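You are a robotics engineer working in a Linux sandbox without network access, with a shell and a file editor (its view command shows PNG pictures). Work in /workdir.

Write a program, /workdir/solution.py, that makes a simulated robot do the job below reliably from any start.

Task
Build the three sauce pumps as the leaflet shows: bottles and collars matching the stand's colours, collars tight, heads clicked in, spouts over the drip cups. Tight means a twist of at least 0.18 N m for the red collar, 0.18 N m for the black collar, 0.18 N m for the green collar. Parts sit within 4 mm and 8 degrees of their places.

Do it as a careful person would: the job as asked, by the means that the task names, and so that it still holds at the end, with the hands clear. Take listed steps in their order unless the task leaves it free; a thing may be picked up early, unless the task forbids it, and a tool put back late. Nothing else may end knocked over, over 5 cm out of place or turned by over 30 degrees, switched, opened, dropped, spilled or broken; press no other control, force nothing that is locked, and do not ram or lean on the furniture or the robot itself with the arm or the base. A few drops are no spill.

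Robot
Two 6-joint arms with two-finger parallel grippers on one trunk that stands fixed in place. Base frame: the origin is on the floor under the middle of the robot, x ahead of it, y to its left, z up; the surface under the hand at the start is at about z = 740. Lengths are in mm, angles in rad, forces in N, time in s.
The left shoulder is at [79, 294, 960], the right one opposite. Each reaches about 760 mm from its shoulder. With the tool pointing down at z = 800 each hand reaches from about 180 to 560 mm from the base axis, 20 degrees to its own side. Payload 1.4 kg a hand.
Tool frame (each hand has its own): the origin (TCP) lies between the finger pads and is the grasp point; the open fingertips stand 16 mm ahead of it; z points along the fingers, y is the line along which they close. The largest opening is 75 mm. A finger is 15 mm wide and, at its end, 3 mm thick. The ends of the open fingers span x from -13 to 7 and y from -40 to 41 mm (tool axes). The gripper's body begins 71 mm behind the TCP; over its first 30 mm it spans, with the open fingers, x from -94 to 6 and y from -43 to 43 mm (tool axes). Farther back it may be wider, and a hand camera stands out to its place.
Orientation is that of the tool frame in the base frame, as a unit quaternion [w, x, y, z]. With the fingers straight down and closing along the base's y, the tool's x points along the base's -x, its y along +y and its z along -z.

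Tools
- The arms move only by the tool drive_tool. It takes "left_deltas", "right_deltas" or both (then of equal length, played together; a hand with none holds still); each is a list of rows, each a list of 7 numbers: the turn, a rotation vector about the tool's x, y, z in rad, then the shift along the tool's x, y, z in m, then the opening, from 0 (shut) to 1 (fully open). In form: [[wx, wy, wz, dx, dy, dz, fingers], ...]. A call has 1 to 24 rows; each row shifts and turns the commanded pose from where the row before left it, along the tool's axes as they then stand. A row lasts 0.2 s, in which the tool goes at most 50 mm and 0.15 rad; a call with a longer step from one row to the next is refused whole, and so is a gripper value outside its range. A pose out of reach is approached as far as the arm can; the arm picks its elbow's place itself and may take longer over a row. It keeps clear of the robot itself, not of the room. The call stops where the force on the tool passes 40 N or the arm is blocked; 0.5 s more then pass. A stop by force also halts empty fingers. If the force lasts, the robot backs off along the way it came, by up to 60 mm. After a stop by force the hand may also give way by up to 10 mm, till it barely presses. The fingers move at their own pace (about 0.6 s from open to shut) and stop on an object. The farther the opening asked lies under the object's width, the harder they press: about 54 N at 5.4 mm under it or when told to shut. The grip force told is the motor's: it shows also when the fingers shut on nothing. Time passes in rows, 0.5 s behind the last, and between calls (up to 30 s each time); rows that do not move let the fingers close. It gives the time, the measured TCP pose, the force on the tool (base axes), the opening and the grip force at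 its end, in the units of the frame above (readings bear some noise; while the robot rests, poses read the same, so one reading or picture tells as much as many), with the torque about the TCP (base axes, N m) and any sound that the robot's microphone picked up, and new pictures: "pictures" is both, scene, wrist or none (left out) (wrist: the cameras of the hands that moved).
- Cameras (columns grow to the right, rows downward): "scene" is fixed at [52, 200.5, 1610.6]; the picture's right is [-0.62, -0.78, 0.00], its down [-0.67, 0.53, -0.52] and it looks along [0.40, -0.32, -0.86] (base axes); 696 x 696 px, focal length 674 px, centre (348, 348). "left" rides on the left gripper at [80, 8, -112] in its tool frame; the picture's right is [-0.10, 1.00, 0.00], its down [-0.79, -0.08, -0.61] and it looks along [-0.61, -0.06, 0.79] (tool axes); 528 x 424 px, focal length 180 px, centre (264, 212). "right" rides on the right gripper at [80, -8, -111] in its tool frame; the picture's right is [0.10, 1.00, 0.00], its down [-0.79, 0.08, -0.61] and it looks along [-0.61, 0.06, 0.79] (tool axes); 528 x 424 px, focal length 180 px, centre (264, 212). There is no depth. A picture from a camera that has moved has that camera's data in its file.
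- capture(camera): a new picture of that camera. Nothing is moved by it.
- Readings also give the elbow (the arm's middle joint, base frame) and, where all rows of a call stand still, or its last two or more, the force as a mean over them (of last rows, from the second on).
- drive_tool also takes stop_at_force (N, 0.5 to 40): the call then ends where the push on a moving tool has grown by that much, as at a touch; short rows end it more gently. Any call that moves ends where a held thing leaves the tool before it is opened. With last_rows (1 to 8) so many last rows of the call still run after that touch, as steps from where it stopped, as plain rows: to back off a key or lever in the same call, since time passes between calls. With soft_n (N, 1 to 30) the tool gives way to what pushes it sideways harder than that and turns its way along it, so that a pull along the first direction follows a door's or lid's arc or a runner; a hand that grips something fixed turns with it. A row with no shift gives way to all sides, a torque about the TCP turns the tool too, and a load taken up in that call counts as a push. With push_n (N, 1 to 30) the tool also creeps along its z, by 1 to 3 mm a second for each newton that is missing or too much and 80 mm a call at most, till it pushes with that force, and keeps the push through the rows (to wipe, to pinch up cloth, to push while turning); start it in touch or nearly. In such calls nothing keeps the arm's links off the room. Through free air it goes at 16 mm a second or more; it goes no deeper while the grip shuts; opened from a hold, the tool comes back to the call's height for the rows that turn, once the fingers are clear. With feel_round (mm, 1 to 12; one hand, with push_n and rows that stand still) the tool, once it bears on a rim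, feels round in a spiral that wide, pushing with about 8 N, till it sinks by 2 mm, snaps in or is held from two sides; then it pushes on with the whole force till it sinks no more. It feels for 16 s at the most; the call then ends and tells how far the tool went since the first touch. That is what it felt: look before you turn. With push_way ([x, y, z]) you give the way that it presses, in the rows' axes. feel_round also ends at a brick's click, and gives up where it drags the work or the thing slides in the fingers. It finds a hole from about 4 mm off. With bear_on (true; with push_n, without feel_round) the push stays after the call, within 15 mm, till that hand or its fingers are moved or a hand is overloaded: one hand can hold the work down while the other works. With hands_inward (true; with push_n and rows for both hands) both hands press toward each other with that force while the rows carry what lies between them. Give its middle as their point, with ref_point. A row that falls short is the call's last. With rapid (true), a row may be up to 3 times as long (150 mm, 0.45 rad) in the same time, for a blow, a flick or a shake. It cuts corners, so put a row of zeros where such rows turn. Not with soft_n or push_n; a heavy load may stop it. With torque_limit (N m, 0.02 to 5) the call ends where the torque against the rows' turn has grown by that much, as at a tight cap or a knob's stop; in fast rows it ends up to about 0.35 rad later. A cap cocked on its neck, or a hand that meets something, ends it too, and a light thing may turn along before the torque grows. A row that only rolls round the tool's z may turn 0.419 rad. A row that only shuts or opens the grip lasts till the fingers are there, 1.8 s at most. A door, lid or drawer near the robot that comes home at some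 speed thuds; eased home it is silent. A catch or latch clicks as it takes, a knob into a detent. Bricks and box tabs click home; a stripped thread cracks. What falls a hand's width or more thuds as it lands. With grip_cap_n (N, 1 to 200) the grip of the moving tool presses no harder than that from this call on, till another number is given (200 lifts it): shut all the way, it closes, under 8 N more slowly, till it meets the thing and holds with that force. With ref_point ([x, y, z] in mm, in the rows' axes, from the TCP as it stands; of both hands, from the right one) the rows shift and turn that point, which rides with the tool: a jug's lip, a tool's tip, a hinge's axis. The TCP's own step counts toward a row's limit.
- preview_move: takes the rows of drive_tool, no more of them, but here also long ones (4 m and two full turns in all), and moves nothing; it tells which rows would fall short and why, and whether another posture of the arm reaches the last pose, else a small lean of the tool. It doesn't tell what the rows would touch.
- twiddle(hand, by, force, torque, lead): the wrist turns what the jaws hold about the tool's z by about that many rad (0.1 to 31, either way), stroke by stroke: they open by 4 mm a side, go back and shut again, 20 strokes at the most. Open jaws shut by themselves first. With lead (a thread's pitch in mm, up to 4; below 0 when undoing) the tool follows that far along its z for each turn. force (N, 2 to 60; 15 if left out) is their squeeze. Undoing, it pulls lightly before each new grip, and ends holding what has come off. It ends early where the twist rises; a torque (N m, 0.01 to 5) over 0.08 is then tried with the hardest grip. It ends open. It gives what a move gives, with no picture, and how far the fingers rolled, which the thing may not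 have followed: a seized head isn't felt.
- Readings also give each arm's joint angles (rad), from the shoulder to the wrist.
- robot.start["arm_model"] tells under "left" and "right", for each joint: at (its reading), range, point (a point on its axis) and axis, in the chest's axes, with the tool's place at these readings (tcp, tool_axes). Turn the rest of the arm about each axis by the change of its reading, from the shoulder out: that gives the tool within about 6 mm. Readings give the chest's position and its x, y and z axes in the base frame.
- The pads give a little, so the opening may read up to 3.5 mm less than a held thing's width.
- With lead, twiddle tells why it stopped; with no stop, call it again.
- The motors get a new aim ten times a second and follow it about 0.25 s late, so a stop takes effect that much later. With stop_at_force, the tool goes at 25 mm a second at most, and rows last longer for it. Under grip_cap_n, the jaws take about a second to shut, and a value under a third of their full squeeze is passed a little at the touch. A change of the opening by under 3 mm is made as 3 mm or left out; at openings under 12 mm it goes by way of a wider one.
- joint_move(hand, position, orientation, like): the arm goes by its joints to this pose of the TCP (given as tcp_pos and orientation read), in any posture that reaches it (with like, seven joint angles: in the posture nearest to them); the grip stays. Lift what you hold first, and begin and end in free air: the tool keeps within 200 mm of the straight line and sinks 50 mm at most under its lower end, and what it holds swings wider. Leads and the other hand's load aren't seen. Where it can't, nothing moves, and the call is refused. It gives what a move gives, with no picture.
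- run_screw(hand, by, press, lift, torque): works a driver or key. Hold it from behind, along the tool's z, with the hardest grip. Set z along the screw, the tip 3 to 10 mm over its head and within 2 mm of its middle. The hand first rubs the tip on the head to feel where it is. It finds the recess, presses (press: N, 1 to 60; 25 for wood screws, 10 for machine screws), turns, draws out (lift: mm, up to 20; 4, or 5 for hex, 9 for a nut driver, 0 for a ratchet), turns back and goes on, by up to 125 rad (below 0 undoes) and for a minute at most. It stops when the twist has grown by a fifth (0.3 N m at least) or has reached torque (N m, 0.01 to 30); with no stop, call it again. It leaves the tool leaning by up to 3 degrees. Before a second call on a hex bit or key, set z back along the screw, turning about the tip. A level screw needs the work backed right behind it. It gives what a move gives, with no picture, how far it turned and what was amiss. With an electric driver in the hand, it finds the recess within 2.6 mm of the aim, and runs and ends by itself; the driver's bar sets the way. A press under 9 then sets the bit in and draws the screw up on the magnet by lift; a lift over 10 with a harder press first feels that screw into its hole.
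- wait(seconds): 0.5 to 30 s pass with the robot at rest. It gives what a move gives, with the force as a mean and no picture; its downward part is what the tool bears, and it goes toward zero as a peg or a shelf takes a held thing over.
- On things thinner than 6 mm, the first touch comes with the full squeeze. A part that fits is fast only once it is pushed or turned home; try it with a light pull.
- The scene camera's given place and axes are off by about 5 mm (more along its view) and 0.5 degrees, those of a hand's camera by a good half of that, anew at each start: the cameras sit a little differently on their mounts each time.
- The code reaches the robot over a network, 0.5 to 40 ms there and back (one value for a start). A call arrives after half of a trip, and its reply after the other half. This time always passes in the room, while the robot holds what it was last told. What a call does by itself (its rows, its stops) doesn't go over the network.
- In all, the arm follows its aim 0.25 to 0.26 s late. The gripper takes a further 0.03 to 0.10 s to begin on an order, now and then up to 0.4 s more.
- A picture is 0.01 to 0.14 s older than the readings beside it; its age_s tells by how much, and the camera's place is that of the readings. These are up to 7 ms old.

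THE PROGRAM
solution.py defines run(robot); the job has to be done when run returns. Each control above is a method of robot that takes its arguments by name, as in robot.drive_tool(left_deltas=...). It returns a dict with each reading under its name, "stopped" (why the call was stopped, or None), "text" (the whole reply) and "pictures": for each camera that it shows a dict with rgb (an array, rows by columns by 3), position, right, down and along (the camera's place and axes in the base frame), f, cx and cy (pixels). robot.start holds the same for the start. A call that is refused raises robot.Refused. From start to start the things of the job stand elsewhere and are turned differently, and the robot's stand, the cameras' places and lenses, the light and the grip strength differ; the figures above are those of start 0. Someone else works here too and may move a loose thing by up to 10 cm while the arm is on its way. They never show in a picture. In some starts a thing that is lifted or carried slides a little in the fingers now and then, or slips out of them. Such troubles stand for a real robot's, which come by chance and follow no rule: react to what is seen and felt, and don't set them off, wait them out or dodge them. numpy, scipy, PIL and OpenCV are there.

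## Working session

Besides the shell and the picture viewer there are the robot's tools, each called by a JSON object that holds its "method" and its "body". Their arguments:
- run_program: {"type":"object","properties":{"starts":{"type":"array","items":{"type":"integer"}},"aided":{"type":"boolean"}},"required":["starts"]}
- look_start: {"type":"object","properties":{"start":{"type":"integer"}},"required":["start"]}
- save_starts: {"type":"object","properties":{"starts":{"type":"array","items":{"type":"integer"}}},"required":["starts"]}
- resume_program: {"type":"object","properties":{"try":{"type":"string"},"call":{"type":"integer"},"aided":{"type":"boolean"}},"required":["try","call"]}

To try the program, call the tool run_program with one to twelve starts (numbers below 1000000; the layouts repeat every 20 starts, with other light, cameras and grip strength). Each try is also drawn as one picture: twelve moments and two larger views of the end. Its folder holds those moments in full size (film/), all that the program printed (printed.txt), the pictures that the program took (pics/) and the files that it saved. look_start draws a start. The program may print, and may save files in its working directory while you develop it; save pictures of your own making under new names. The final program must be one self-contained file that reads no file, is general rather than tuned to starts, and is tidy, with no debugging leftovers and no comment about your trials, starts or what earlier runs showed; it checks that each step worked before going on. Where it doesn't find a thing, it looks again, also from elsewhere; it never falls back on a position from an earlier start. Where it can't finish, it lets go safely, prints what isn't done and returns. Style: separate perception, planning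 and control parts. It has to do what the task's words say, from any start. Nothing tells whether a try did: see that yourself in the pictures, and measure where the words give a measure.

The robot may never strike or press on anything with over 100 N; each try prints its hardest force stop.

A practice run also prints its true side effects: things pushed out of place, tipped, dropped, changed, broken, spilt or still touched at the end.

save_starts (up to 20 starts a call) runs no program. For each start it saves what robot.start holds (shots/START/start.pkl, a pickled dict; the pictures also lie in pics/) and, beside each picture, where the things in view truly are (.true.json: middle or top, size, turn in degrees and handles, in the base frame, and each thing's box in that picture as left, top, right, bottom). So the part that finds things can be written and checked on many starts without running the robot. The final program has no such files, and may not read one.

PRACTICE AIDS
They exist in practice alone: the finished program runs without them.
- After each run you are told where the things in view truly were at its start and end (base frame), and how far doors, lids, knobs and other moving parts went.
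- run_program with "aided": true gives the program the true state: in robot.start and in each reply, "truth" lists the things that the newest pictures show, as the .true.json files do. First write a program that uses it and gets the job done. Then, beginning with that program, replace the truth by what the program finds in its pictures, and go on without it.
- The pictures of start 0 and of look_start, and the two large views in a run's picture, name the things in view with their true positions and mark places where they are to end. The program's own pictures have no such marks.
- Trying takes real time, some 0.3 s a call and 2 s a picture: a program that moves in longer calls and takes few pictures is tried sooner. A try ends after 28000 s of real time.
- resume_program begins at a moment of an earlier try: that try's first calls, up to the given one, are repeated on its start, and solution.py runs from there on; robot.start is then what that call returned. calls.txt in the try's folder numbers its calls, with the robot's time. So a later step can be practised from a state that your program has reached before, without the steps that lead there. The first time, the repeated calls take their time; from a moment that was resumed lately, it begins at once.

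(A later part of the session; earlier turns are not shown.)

View /tmp/m0.png

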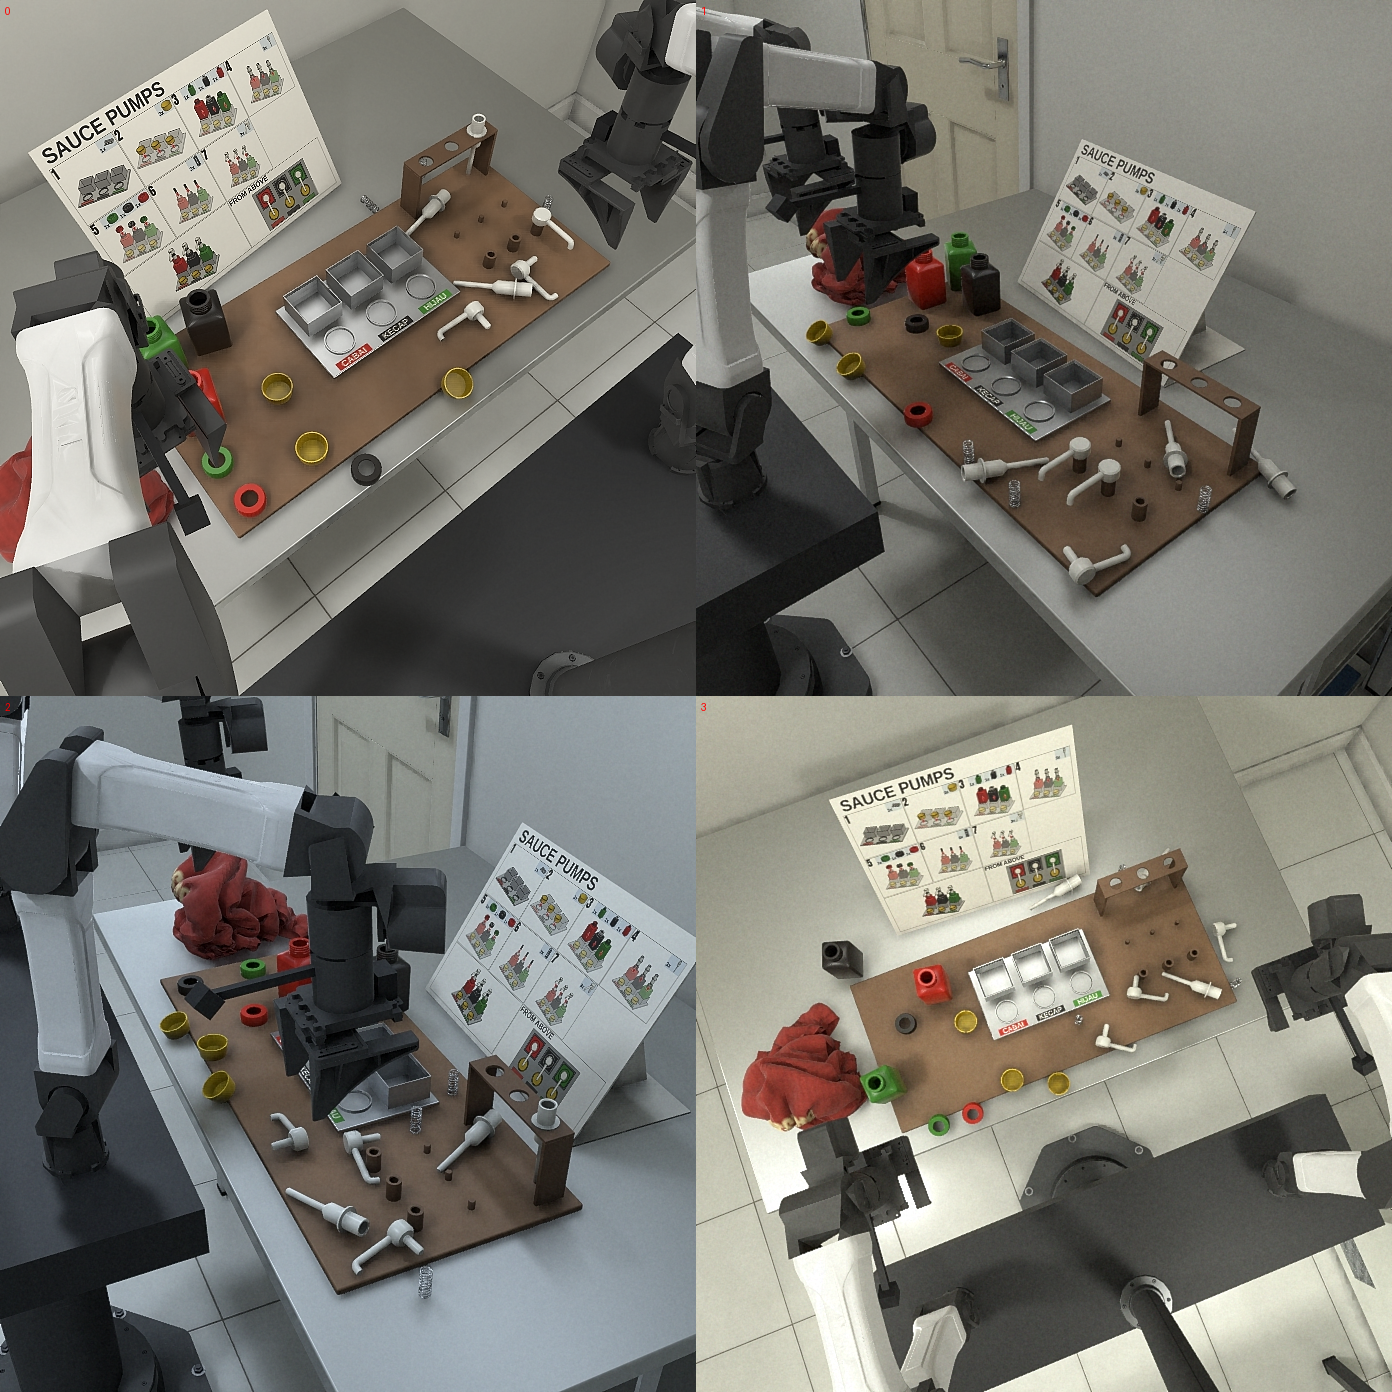

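View /tmp/m1.png

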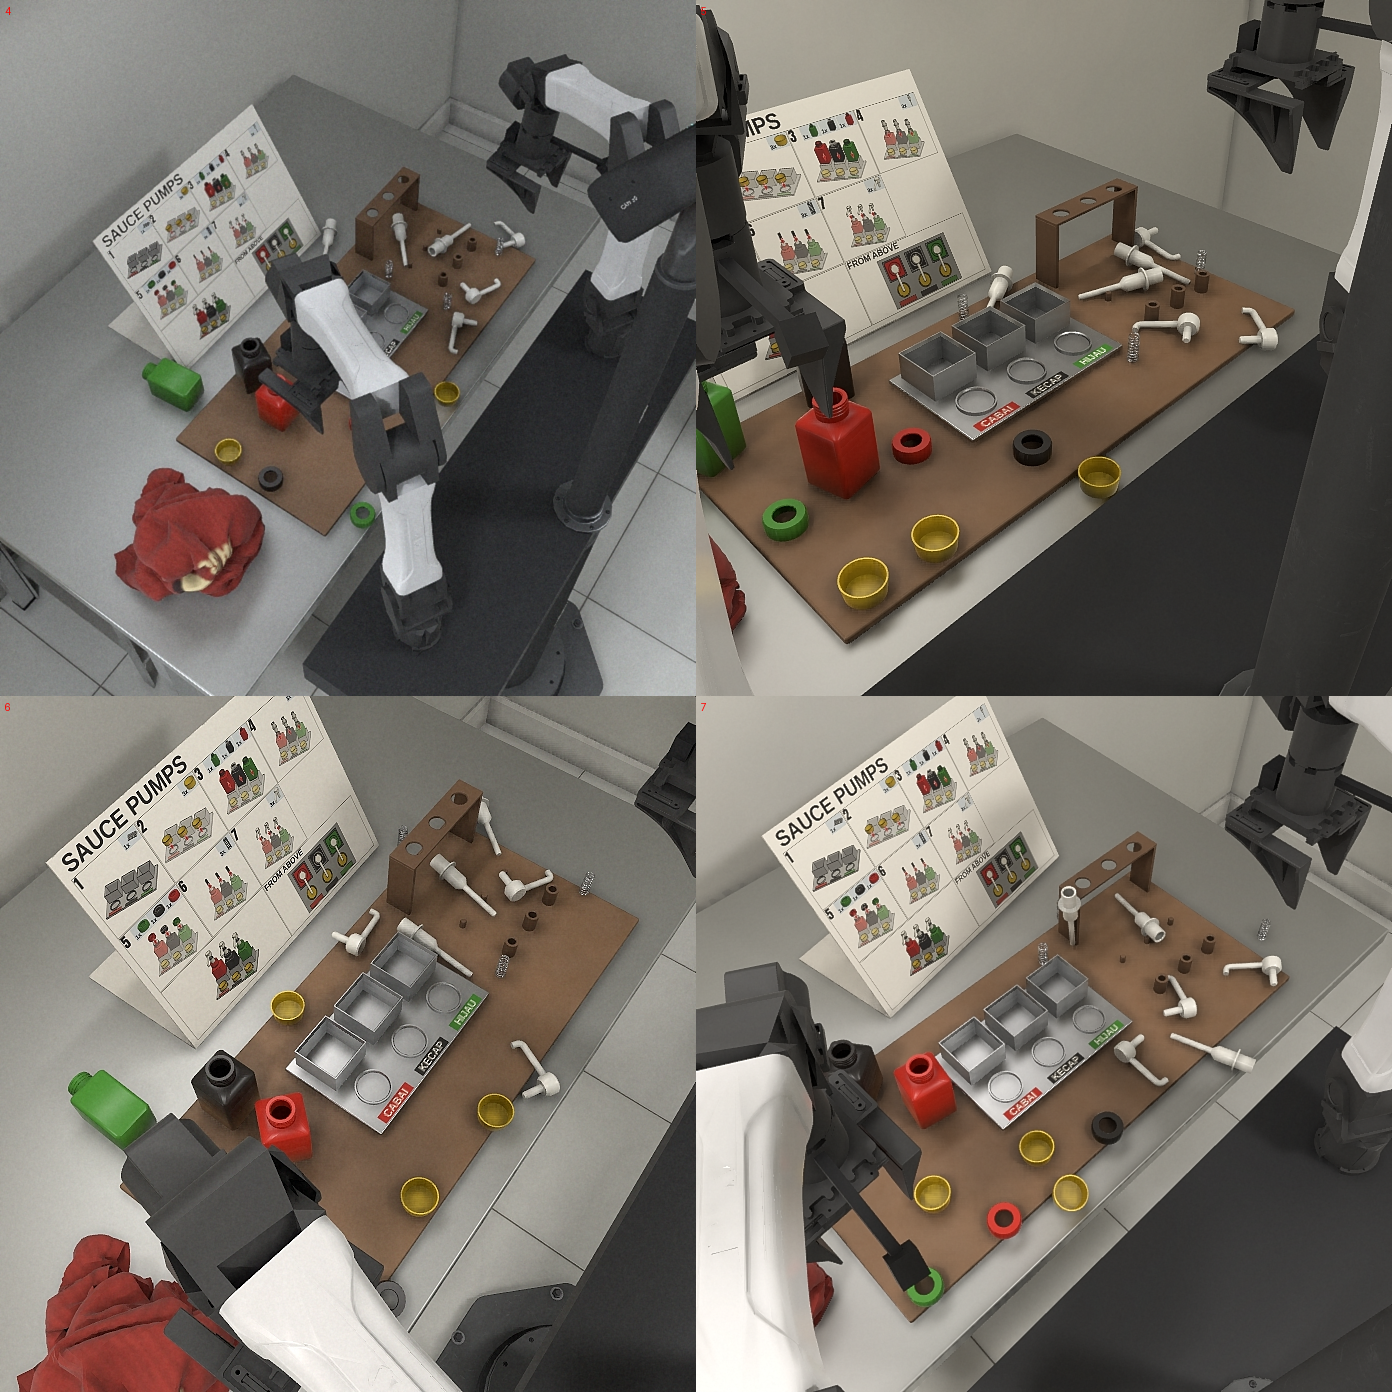

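View /tmp/m2.png

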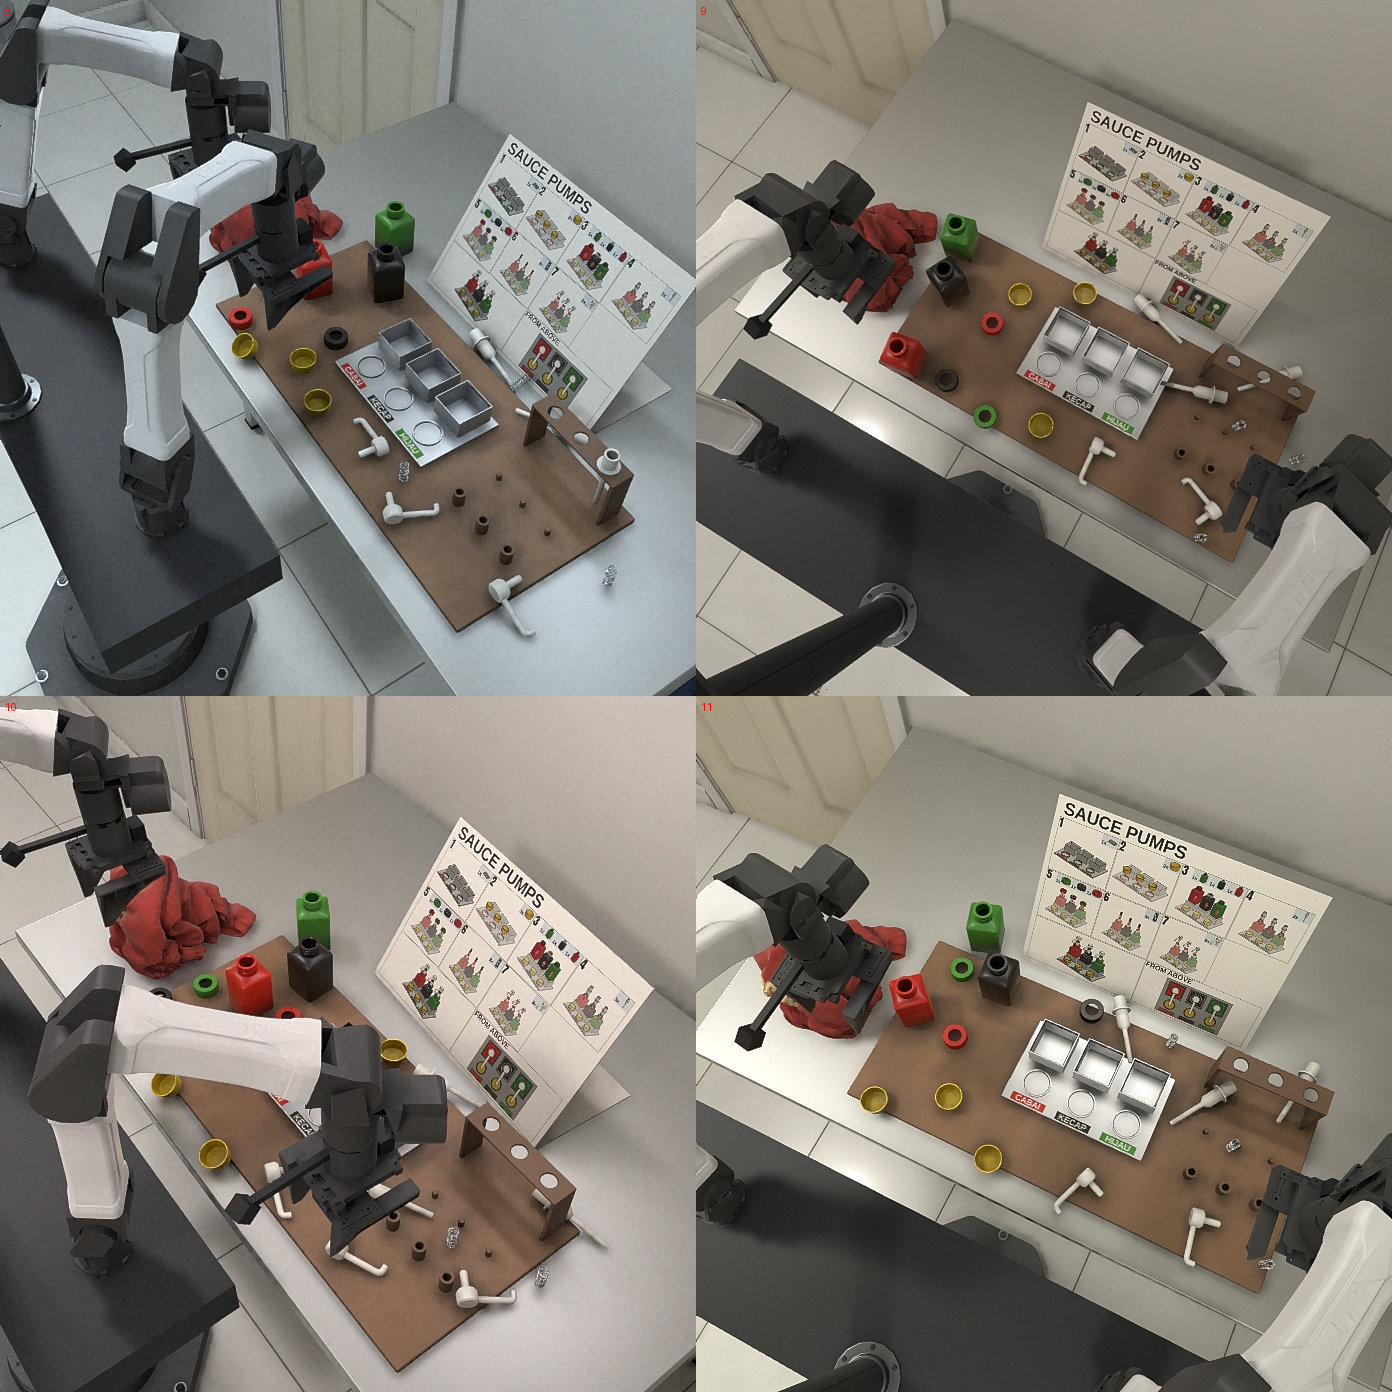

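View /tmp/m3.png

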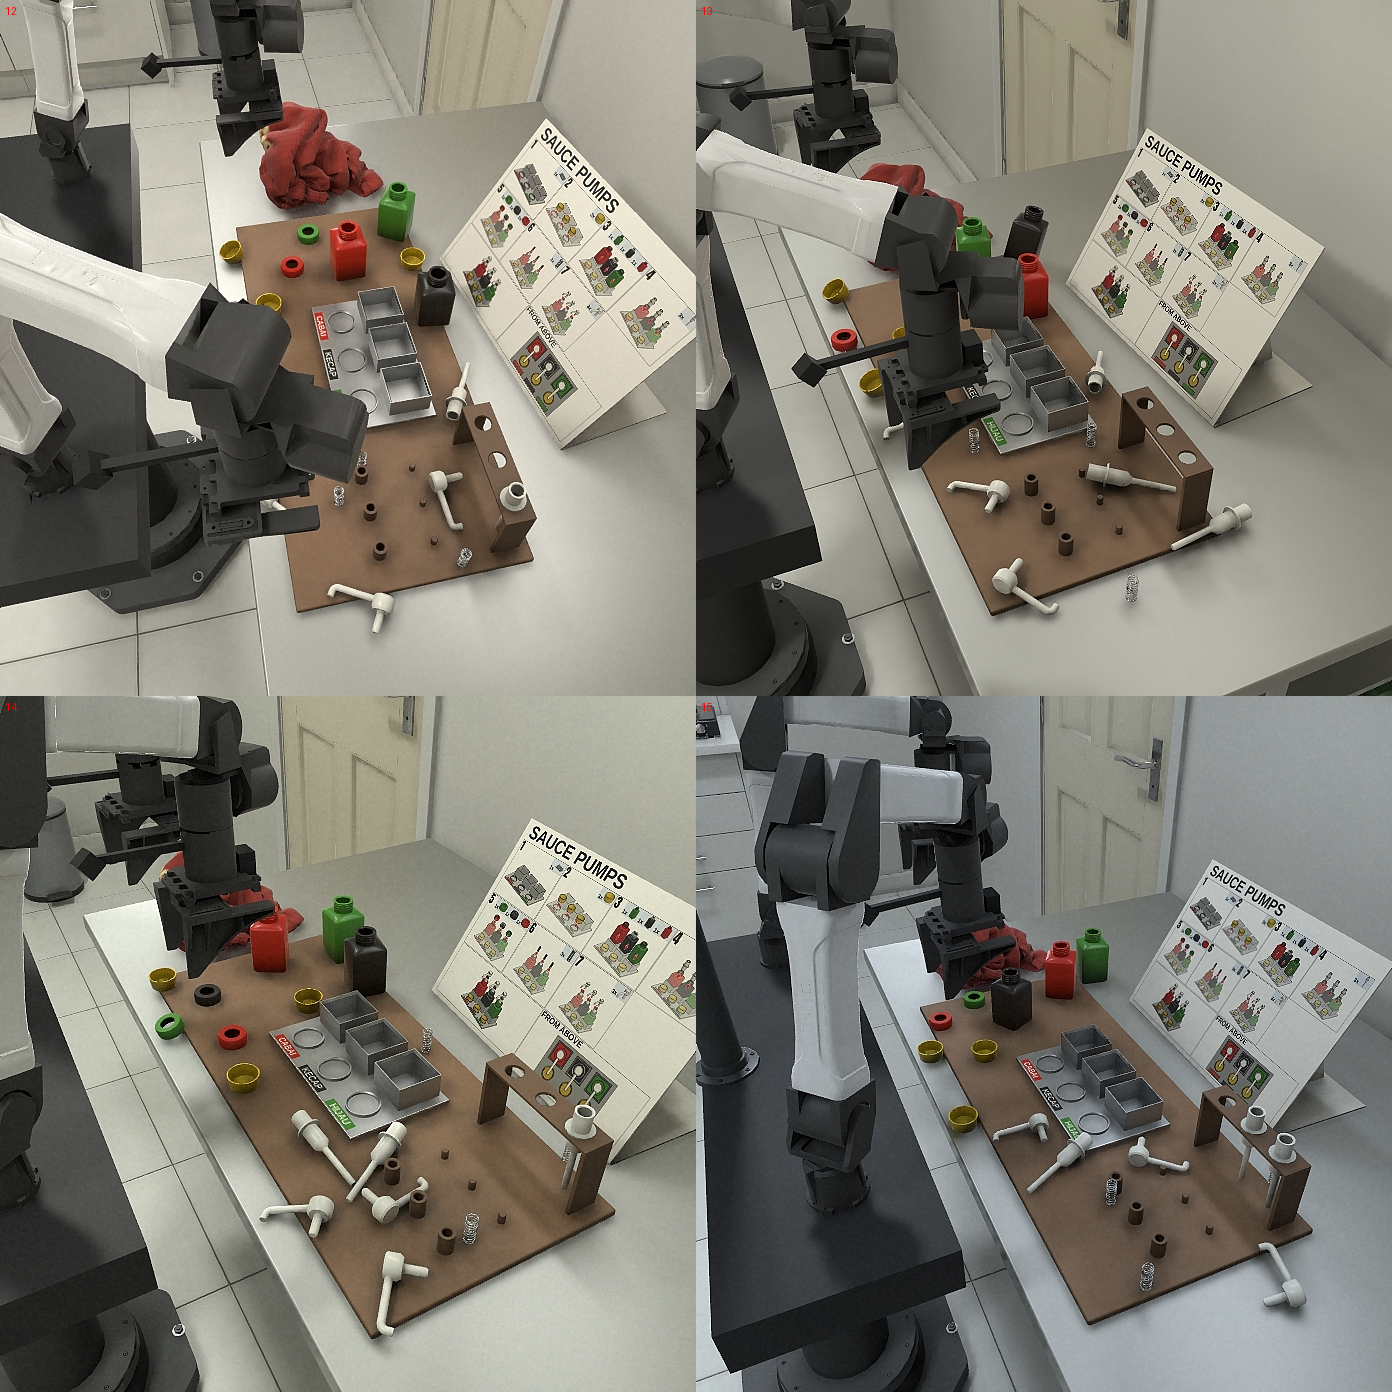

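View /tmp/m4.png

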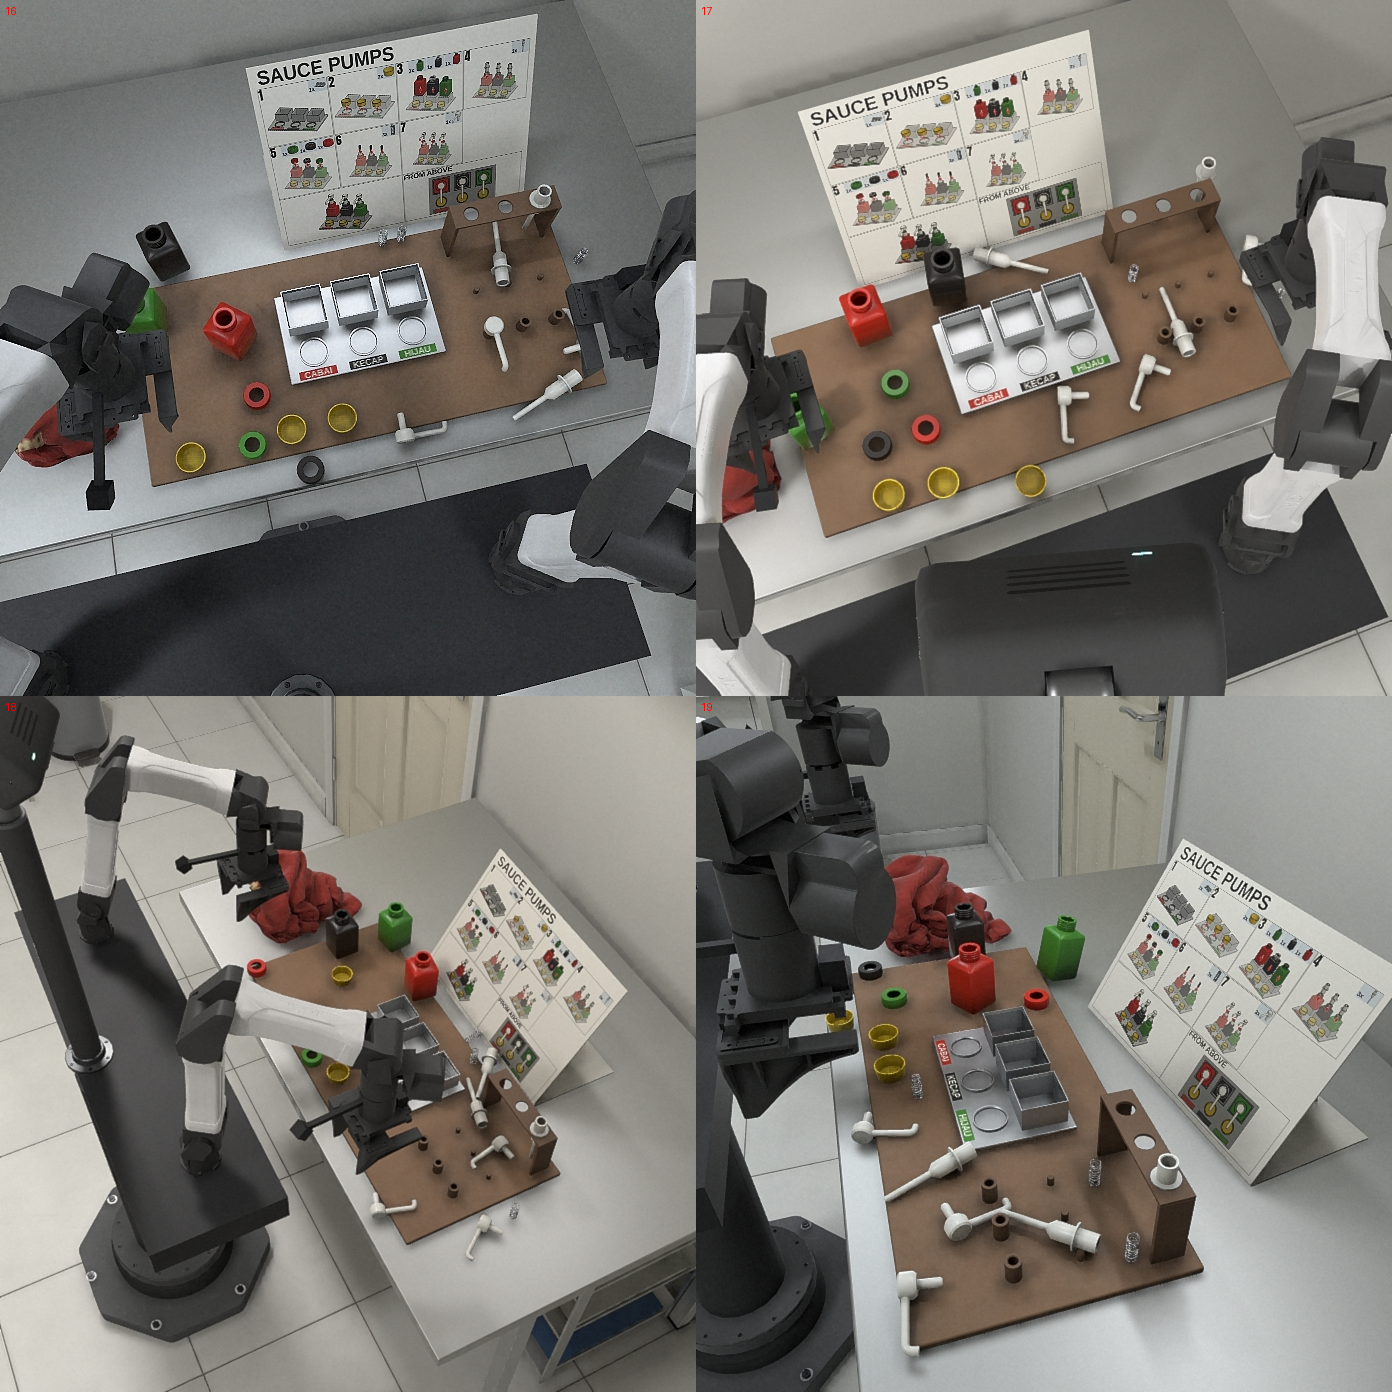

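```bash
cd /workdir; cat > solution.py <<'E'
import os, time, sys
import numpy as np
def run(robot):
    print(os.getcwd(), sys.version, os.cpu_count(), os.path.exists('/workdir/shots'))
    print([m for m in dir(robot) if not m.startswith('_')])
    print(robot.start.get('truth'))
    t=time.time()
    r=robot.drive_tool(right_deltas=[[0,0,0,-0.03,0,0.02,1]]*4)
    print(time.time()-t, r['text'], list(r.keys()))
    t=time.time()
    r=robot.capture(camera='right')
    print(time.time()-t, r['text'], list(r.keys()), r.get('truth'))
    t=time.time()
    r=robot.preview_move(right_deltas=[[0,0,0,-0.3,0,0.0,1]])
    print(time.time()-t, r['text'], list(r.keys()))
    t=time.time()
    r=robot.wait(seconds=5)
    print(time.time()-t, r['text'], list(r.keys()))
    t=time.time()
    r=robot.drive_tool(right_deltas=[[0,0,0,0,0,0,0]]*4,pictures='wrist')
    print(time.time()-t, r['text'], list(r.keys()))
    t=time.time()
    r=robot.drive_tool(right_deltas=[[0,0,0,0.002,0,-0.002,0.5]]*24,pictures='both')
    print(time.time()-t, r['text'], list(r.keys()))
E
```

```text
(no output)
```

{"method": "run_program", "body": {"starts": [0], "aided": true}}

```text
start 0: the program ran to its end; ended at 14 s after 6 calls; force stops 0; side effects: none; picture: runs/002_start0/film.png
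truly, at the start (base frame, mm): red bottle middle [504.0, 114.0, 802.0], turned 72.0 degrees; pump tube middle [582.0, -368.0, 765.0], turned 13.0 degrees; spring middle [673.0, -444.0, 758.0], turned 175.0 degrees; drip cup middle [320.0, -197.0, 756.0], turned 167.0 degrees; black bottle middle [608.0, 36.0, 802.0], turned 72.0 degrees; pump tube middle [410.0, -356.0, 762.0], turned -51.0 degrees; spring middle [672.0, -324.0, 747.0], turned -90.0 degrees; drip cup middle [469.0, 10.0, 760.0], turned 178.0 degrees; green bottle middle [610.0, 115.0, 802.0], turned -90.0 degrees; pump tube middle [615.0, -500.0, 816.0], turned -90.0 degrees; spring middle [471.0, -542.0, 768.0], turned -133.0 degrees; drip cup middle [365.0, 26.0, 760.0], turned -90.0 degrees; red collar middle [359.0, 131.0, 758.0], turned -92.0 degrees; pump head middle [377.0, -428.0, 760.0], turned -178.0 degrees; black collar middle [301.0, -17.0, 748.0], turned 26.0 degrees; pump head middle [383.0, -271.0, 760.0], turned 85.0 degrees
truly, at the end (base frame, mm): red bottle middle [504.0, 114.0, 802.0], turned 72.0 degrees; pump tube middle [582.0, -368.0, 765.0], turned 13.0 degrees; spring middle [673.0, -444.0, 758.0], turned 175.0 degrees; drip cup middle [320.0, -197.0, 756.0], turned 167.0 degrees; black bottle middle [608.0, 36.0, 802.0], turned 72.0 degrees; pump tube middle [410.0, -356.0, 762.0], turned -51.0 degrees; spring middle [672.0, -324.0, 747.0], turned -90.0 degrees; drip cup middle [469.0, 10.0, 760.0], turned 178.0 degrees; green bottle middle [610.0, 115.0, 802.0], turned -90.0 degrees; pump tube middle [615.0, -500.0, 816.0], turned -90.0 degrees; spring middle [471.0, -542.0, 768.0], turned -133.0 degrees; drip cup middle [365.0, 26.0, 760.0], turned -90.0 degrees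; red collar middle [359.0, 131.0, 758.0], turned -92.0 degrees; pump head middle [377.0, -428.0, 760.0], turned -178.0 degrees; black collar middle [301.0, -17.0, 748.0], turned 26.0 degrees; pump head middle [383.0, -271.0, 760.0], turned 85.0 degrees
, 1.0, 0.001]
left_wrist_force: [-0.2, -0.5, 0.7]
left_mean force: [0.44, -0.11, 0.4]
left_wrist_torque: [0.0, 0.01, -0.03]
left_opening: 75.0
left_grasp_force: 0.0
left_joint angles: [0.316, 0.281, 0.0, 1.538, 1.319, 1.574, 0.312]
left_elbow: [148.8, 271.0, 1214.0]
right_tcp_pos: [397.6, -438.0, 888.5]
right_orientation: [-0.003, -0.002, 1.0, -0.003]
right_wrist_force: [3.0, -0.7, 0.1]
right_mean force: [1.82, -0.84, -0.22]
right_wrist_torque: [0.04, 0.01, 0.01]
right_opening: 0.0
right_grasp_force: 37.9
right_joint angles: [-0.344, 0.559, 0.0, 1.473, 1.112, 1.578, -0.347]
right_elbow: [211.0, -353.9, 1184.0]
right joints allow a turn about the tool's z of: [2.443, -1.745]
chest position: [-0.0, -0.2, 960.0]
chest axes: [[1.0, 0.0, 0.0], [0.0, 1.0, 0.0], [0.0, 0.0, 1.0]] ['stopped', 'text', 'time', 'left_tcp_pos', 'left_orientation', 'left_wrist_force', 'left_mean force', 'left_wrist_torque', 'left_opening', 'left_grasp_force', 'left_joint angles', 'left_elbow', 'right_tcp_pos', 'right_orientation', 'right_wrist_force', 'right_mean force', 'right_wrist_torque', 'right_opening', 'right_grasp_force', 'right_joint angles', 'right_elbow', "right joints allow a turn about the tool's z of", 'chest position', 'chest axes', 'truth', 'pictures']
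2.4634857177734375 time: 13.9
left_tcp_pos: [345.0, 193.1, 971.0]
left_orientation: [0.002, 0.002, 1.0, 0.001]
left_wrist_force: [0.0, -0.7, 0.9]
left_wrist_torque: [0.02, -0.01, 0.04]
left_opening: 75.0
left_grasp_force: 0.0
left_joint angles: [0.316, 0.281, 0.0, 1.538, 1.319, 1.574, 0.312]
left_elbow: [148.8, 271.0, 1214.0]
right_tcp_pos: [349.6, -439.3, 936.3]
right_orientation: [-0.003, -0.001, 1.0, -0.004]
right_wrist_force: [3.8, -1.5, 0.6]
right_wrist_torque: [-0.01, 0.03, -0.01]
right_opening: 38.1
right_grasp_force: 0.0
right_joint angles: [-0.393, 0.354, 0.0, 1.581, 1.208, 1.58, -0.393]
right_elbow: [163.0, -343.2, 1207.9]
right joints allow a turn about the tool's z of: [2.618, -1.571]
chest position: [-0.0, -0.2, 960.0]
chest axes: [[1.0, 0.0, 0.0], [0.0, 1.0, 0.0], [0.0, 0.0, 1.0]] ['stopped', 'text', 'time', 'left_tcp_pos', 'left_orientation', 'left_wrist_force', 'left_wrist_torque', 'left_opening', 'left_grasp_force', 'left_joint angles', 'left_elbow', 'right_tcp_pos', 'right_orientation', 'right_wrist_force', 'right_wrist_torque', 'right_opening', 'right_grasp_force', 'right_joint angles', 'right_elbow', "right joints allow a turn about the tool's z of", 'chest position', 'chest axes', 'truth', 'pictures']
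```

```bash
cd /workdir; ls -R runs | head -40; cat runs/002_start0/calls.txt | cut -c1-200; grep -v '^left_\|^chest\|^right_' runs/002_start0/printed.txt | cut -c1-420; ps aux | head -20
```

```text
runs:
002_start0

runs/002_start0:
calls.txt
film
film.png
pics
printed.txt
solution.py

runs/002_start0/film:
00_0s.png
01_0s.png
02_7s.png
03_7s.png
04_7s.png
05_7s.png
06_14s.png
07_14s.png
08_14s.png
09_14s.png
10_14s.png
11_14s.png

runs/002_start0/pics:
000_left.json
000_left.png
000_right.json
000_right.png
000_scene.json
000_scene.png
002_right.json
002_right.png
006_right.json
006_right.png
007_right.json
007_right.png
007_scene.json
007_scene.png
1 1.4 s drive_tool
2 1.4 s capture
3 1.4 s preview_move
4 6.9 s wait
5 8.6 s drive_tool
6 13.9 s drive_tool
/workdir/runs/002_start0 3.13.15 (main, Aug  5 2026, 12:25:43) [GCC 15.3.0] 2 True
['Refused', 'start']
[{'name': 'red bottle', 'centre': [504.0, 114.0, 802.0], 'size': [55.0, 55.0, 104.0], 'yaw': 72.0, 'tilt': 0, 'foot_top_z': [750.0, 854.0]}, {'name': 'pump tube', 'centre': [582.0, -368.0, 765.0], 'size': [32.0, 32.0, 120.0], 'yaw': 13.0, 'tilt': 87, 'foot_top_z': [746.0, 784.0]}, {'name': 'spring', 'centre': [673.0, -444.0, 758.0], 'size': [14.0, 13.0, 36.0], 'yaw': 175.0, 'tilt': 0, 'foot_top_z': [740.0, 776.0]}, {
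0.5159170627593994 time: 1.4
right joints allow a turn about the tool's z of: [2.443, -1.745]
0.38005805015563965 taken ['stopped', 'text', 'taken', 'truth', 'pictures'] [{'name': 'red bottle', 'centre': [504.0, 114.0, 802.0], 'size': [55.0, 55.0, 104.0], 'yaw': 72.0, 'tilt': 0, 'foot_top_z': [750.0, 854.0]}, {'name': 'pump tube', 'centre': [582.0, -368.0, 765.0], 'size': [32.0, 32.0, 120.0], 'yaw': 13.0, 'tilt': 87, 'foot_top_z': [746.0, 784.0]}, {'name': 'spring', 'centre': [673.0, -444.0, 758.0], 'size': [
0.08804488182067871 right hand would fall short: row 1 (row 1: joint 4 at its end (1 is at the shoulder); short by 197.0 mm and 0.0 rad; no clear posture reaches the last pose from here) ['stopped', 'text', 'right hand would fall short', 'truth', 'pictures']
1.3221540451049805 time: 6.9
0.936730146408081 time: 8.6
right joints allow a turn about the tool's z of: [2.443, -1.745]
2.4634857177734375 time: 13.9
right joints allow a turn about the tool's z of: [2.618, -1.571]
USER       PID %CPU %MEM    VSZ   RSS TTY      STAT START   TIME COMMAND
root         1  0.3  0.3  65664 13164 ?        S<Ll 15:34   0:03 /process_api --firecracker-init --addr 0.0.0.0:2024 --max-ws-buffer-size 32768 --block-local-connections --log-vsock-port 5002 --control-vsock-port 5001 --listen-vsock-port 2024 --tcp-readiness-only --auth-required
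root         2  0.0  0.0      0     0 ?        S    15:34   0:00 [kthreadd]
root         3  0.0  0.0      0     0 ?        S    15:34   0:00 [pool_workqueue_release]
root         4  0.0  0.0      0     0 ?        I<   15:34   0:00 [kworker/R-rcu_gp]
root         5  0.0  0.0      0     0 ?        I<   15:34   0:00 [kworker/R-sync_wq]
root         6  0.0  0.0      0     0 ?        I<   15:34   0:00 [kworker/R-kvfree_rcu_reclaim]
root         7  0.0  0.0      0     0 ?        I<   15:34   0:00 [kworker/R-slub_flushwq]
root         8  0.0  0.0      0     0 ?        I<   15:34   0:00 [kworker/R-netns]
root        10  0.0  0.0      0     0 ?        I<   15:34   0:00 [kworker/0:0H-kblockd]
root        12  0.0  0.0      0     0 ?        I    15:34   0:00 [kworker/u8:0-events_unbound]
root        13  0.0  0.0      0     0 ?        I<   15:34   0:00 [kworker/R-mm_percpu_wq]
root        14  0.0  0.0      0     0 ?        S    15:34   0:00 [ksoftirqd/0]
root        15  0.0  0.0      0     0 ?        I    15:34   0:00 [rcu_preempt]
root        16  0.0  0.0      0     0 ?        S    15:34   0:00 [rcu_exp_par_gp_kthread_worker/0]
root        17  0.0  0.0      0     0 ?        S    15:34   0:00 [rcu_exp_gp_kthread_worker]
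root        18  0.0  0.0      0     0 ?        S    15:34   0:00 [migration/0]
root        19  0.0  0.0      0     0 ?        I<   15:34   0:00 [kworker/R-vmap_drain]
root        20  0.0  0.0      0     0 ?        I<   15:34   0:00 [kworker/R-vmap_drain_helpers]
root        21  0.0  0.0      0     0 ?        S    15:34   0:00 [cpuhp/0]
```

```bash
cd /workdir; mkdir -p src dev
python3 - <<'E'
import pickle, numpy as np
np.set_printoptions(precision=3,suppress=True,linewidth=200)
for s in range(0,20,1):
    st=pickle.load(open(f'/workdir/shots/{s}/start.pkl','rb'))
    out=[]
    for h in ['left','right']:
        m=st['arm_model'][h]
        P=np.array(m['point']);A=np.array(m['axis']);q=np.array(m['at'])
        R=np.array(m['tool_axes']).T; tcp=np.array(m['tcp'])
        # wrist centre
        a,b=A[5],A[6]; t=np.linalg.lstsq(np.c_[a,-b],P[6]-P[5],rcond=None)[0]; W=P[5]+t[0]*a
        if s<3:
            print(h,P[0],np.linalg.norm(P[3]-P[1]),np.linalg.norm(P[4]-P[3]),np.linalg.norm(W-P[4]),R.T@(W-tcp), R.T@A[6])
        p=st['pictures'][h]
        from scipy.spatial.transform import Rotation as Ro
        o=st[h+'_orientation']; Rt=Ro.from_quat([o[1],o[2],o[3],o[0]]).as_matrix()
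        out.append((np.round(Rt.T@(p['position']-np.array(st[h+'_tcp_pos'])),1),np.round(Rt.T@p['along'],3),p['f'],p['rgb'].shape[:2]))
    print(s,st['chest position'],st['left_tcp_pos'],st['right_tcp_pos'],st['pictures']['scene']['f'],st['pictures']['scene']['rgb'].shape[:2],*out[0][:3],*out[1][:3])
E
```

```text
left [ 60.  300.  -40.9] 263.990321792296 252.17252031099662 74.00317175183613 [ -44.069    0.042 -166.246] [-0. -0. -1.]
right [  60.  -300.   -40.9] 263.987007256039 252.2359609571958 73.9935781699753 [ -43.922    0.083 -166.317] [0. 0. 1.]
0 [-0.0, -0.2, 960.0] [345.0, 193.2, 971.1] [277.5, -439.5, 969.4] 673.8 (696, 696) [  79.     7.9 -112.3] [-0.609 -0.058  0.791] 180.2 [  79.7   -8.5 -111.1] [-0.608  0.062  0.791] 180.2
left [ 60.  300.  -40.9] 264.0339750865407 252.24198698868514 74.07517975765886 [ -44.005   -0.024 -166.291] [-0. -0. -1.]
right [  60.  -300.   -40.9] 263.9765330479208 252.31603199162754 74.04643487208162 [ -44.081   -0.028 -166.297] [-0. -0.  1.]
1 [0.0, 0.3, 960.1] [320.4, 96.0, 971.2] [295.8, -155.1, 971.3] 703.9 (696, 696) [  79.9    7.7 -111.8] [-0.609 -0.059  0.791] 180.2 [  80.6   -7.6 -111.4] [-0.61   0.06   0.791] 180.2
left [ 60.  300.  -40.9] 263.94810095926056 252.32821879448997 73.99166727537555 [ -43.999   -0.031 -166.284] [-0.  0. -1.]
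right [  60.  -300.   -40.9] 264.01488594395585 252.24840931113914 73.95450325669248 [ -44.016    0.001 -166.29 ] [ 0. -0.  1.]
2 [-0.0, -0.1, 959.9] [344.1, 193.3, 971.4] [271.7, -444.1, 994.4] 956.1 (696, 696) [  80.8    8.2 -111.9] [-0.609 -0.059  0.791] 180.2 [  80.1   -7.3 -111.2] [-0.608  0.059  0.792] 180.2
3 [0.0, -0.0, 960.2] [262.5, 294.3, 1012.3] [305.7, -385.1, 969.4] 558.5 (696, 696) [  78.7    8.1 -111.5] [-0.609 -0.06   0.791] 180.2 [  79.6   -8.5 -111.1] [-0.609  0.059  0.791] 180.2
4 [-0.1, -0.2, 960.1] [302.3, 142.4, 1013.7] [278.2, -441.5, 970.0] 956.1 (696, 696) [  79.9    8.4 -112. ] [-0.61  -0.061  0.79 ] 180.2 [  79.6   -8.  -111.2] [-0.609  0.058  0.791] 180.2
5 [-0.1, -0.1, 959.9] [311.8, 122.4, 971.2] [251.6, -474.4, 1022.6] 828.5 (696, 696) [  79.7    7.3 -111.9] [-0.608 -0.06   0.792] 180.2 [  81.    -8.3 -110.6] [-0.609  0.059  0.791] 180.2
6 [-0.1, -0.0, 960.1] [314.7, 240.6, 1029.8] [284.6, -427.1, 995.1] 801.1 (696, 696) [  80.8    7.8 -112.2] [-0.61  -0.061  0.79 ] 180.2 [  80.1   -7.5 -111.3] [-0.609  0.059  0.791] 180.2
7 [-0.0, -0.1, 960.1] [295.7, 154.5, 1010.4] [267.0, -451.0, 1023.2] 733.6 (696, 696) [  80.6    7.4 -111.8] [-0.611 -0.059  0.79 ] 180.2 [  80.4   -7.5 -111.1] [-0.609  0.06   0.791] 180.2
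8 [0.2, -0.3, 959.9] [315.0, 110.3, 971.4] [306.1, -132.0, 971.7] 904.6 (696, 696) [  80.4    8.4 -112. ] [-0.61  -0.059  0.79 ] 180.2 [  80.2   -6.9 -110.9] [-0.611  0.06   0.79 ] 180.2
9 [0.0, -0.1, 960.0] [302.4, 290.5, 971.1] [299.6, -398.1, 968.3] 603.7 (696, 696) [  79.6    7.5 -112. ] [-0.61  -0.059  0.79 ] 180.2 [  79.9   -7.9 -111.2] [-0.609  0.061  0.79 ] 180.2
10 [0.0, -0.0, 960.0] [302.2, 141.4, 971.2] [255.0, -474.4, 971.2] 937.0 (696, 696) [  80.3    9.  -112.1] [-0.611 -0.06   0.79 ] 180.2 [  79.6   -7.3 -111.2] [-0.61   0.059  0.79 ] 180.2
11 [-0.1, 0.0, 960.0] [340.7, 254.8, 971.5] [294.1, -406.7, 969.0] 647.7 (696, 696) [  79.5    8.4 -111.9] [-0.609 -0.058  0.791] 180.2 [  79.5   -7.7 -110.7] [-0.61  0.06  0.79] 180.2
12 [0.1, -0.0, 960.0] [342.1, 197.8, 971.3] [274.7, -447.7, 992.2] 635.7 (696, 696) [  80.     7.4 -111.8] [-0.61  -0.059  0.791] 180.2 [  80.4   -8.1 -111.2] [-0.609  0.061  0.791] 180.2
13 [-0.2, -0.1, 960.1] [309.8, 126.1, 1008.0] [275.0, -447.1, 970.3] 956.1 (696, 696) [  80.8    8.3 -112. ] [-0.61  -0.06   0.791] 180.2 [  79.7   -7.2 -111. ] [-0.609  0.059  0.791] 180.2
14 [0.0, -0.1, 959.9] [308.9, 126.1, 971.1] [305.6, -135.0, 971.2] 730.5 (696, 696) [  79.3    7.9 -112.2] [-0.609 -0.058  0.791] 180.2 [  79.6   -8.3 -111.1] [-0.609  0.06   0.791] 180.2
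15 [0.0, -0.1, 960.0] [304.8, 252.9, 1007.6] [262.8, -72.1, 971.3] 675.1 (696, 696) [  79.5    8.1 -111.7] [-0.609 -0.059  0.791] 180.2 [  79.3   -8.  -110.8] [-0.609  0.058  0.791] 180.2
16 [-0.1, 0.1, 959.9] [311.9, 119.8, 971.5] [264.5, -460.2, 970.1] 655.4 (696, 696) [  80.1    7.2 -111.9] [-0.61  -0.058  0.79 ] 180.2 [  80.5   -8.1 -111.5] [-0.61   0.059  0.79 ] 180.2
17 [0.1, 0.1, 959.9] [335.8, 207.6, 971.5] [269.3, -448.1, 1009.1] 956.1 (696, 696) [  79.4    7.8 -111.6] [-0.609 -0.059  0.791] 180.2 [  79.7   -8.5 -111. ] [-0.608  0.06   0.791] 180.2
18 [0.1, 0.1, 960.0] [304.7, 138.4, 971.2] [262.4, -460.4, 970.5] 956.1 (696, 696) [  80.1    8.5 -112. ] [-0.608 -0.059  0.792] 180.2 [  79.9   -7.5 -111.1] [-0.61  0.06  0.79] 180.2
19 [0.0, 0.0, 960.1] [316.5, 105.8, 971.6] [248.0, -471.5, 1014.3] 692.5 (696, 696) [  79.2    8.4 -111.5] [-0.609 -0.058  0.791] 180.2 [  79.4   -7.9 -110.9] [-0.61   0.061  0.79 ] 180.2
```

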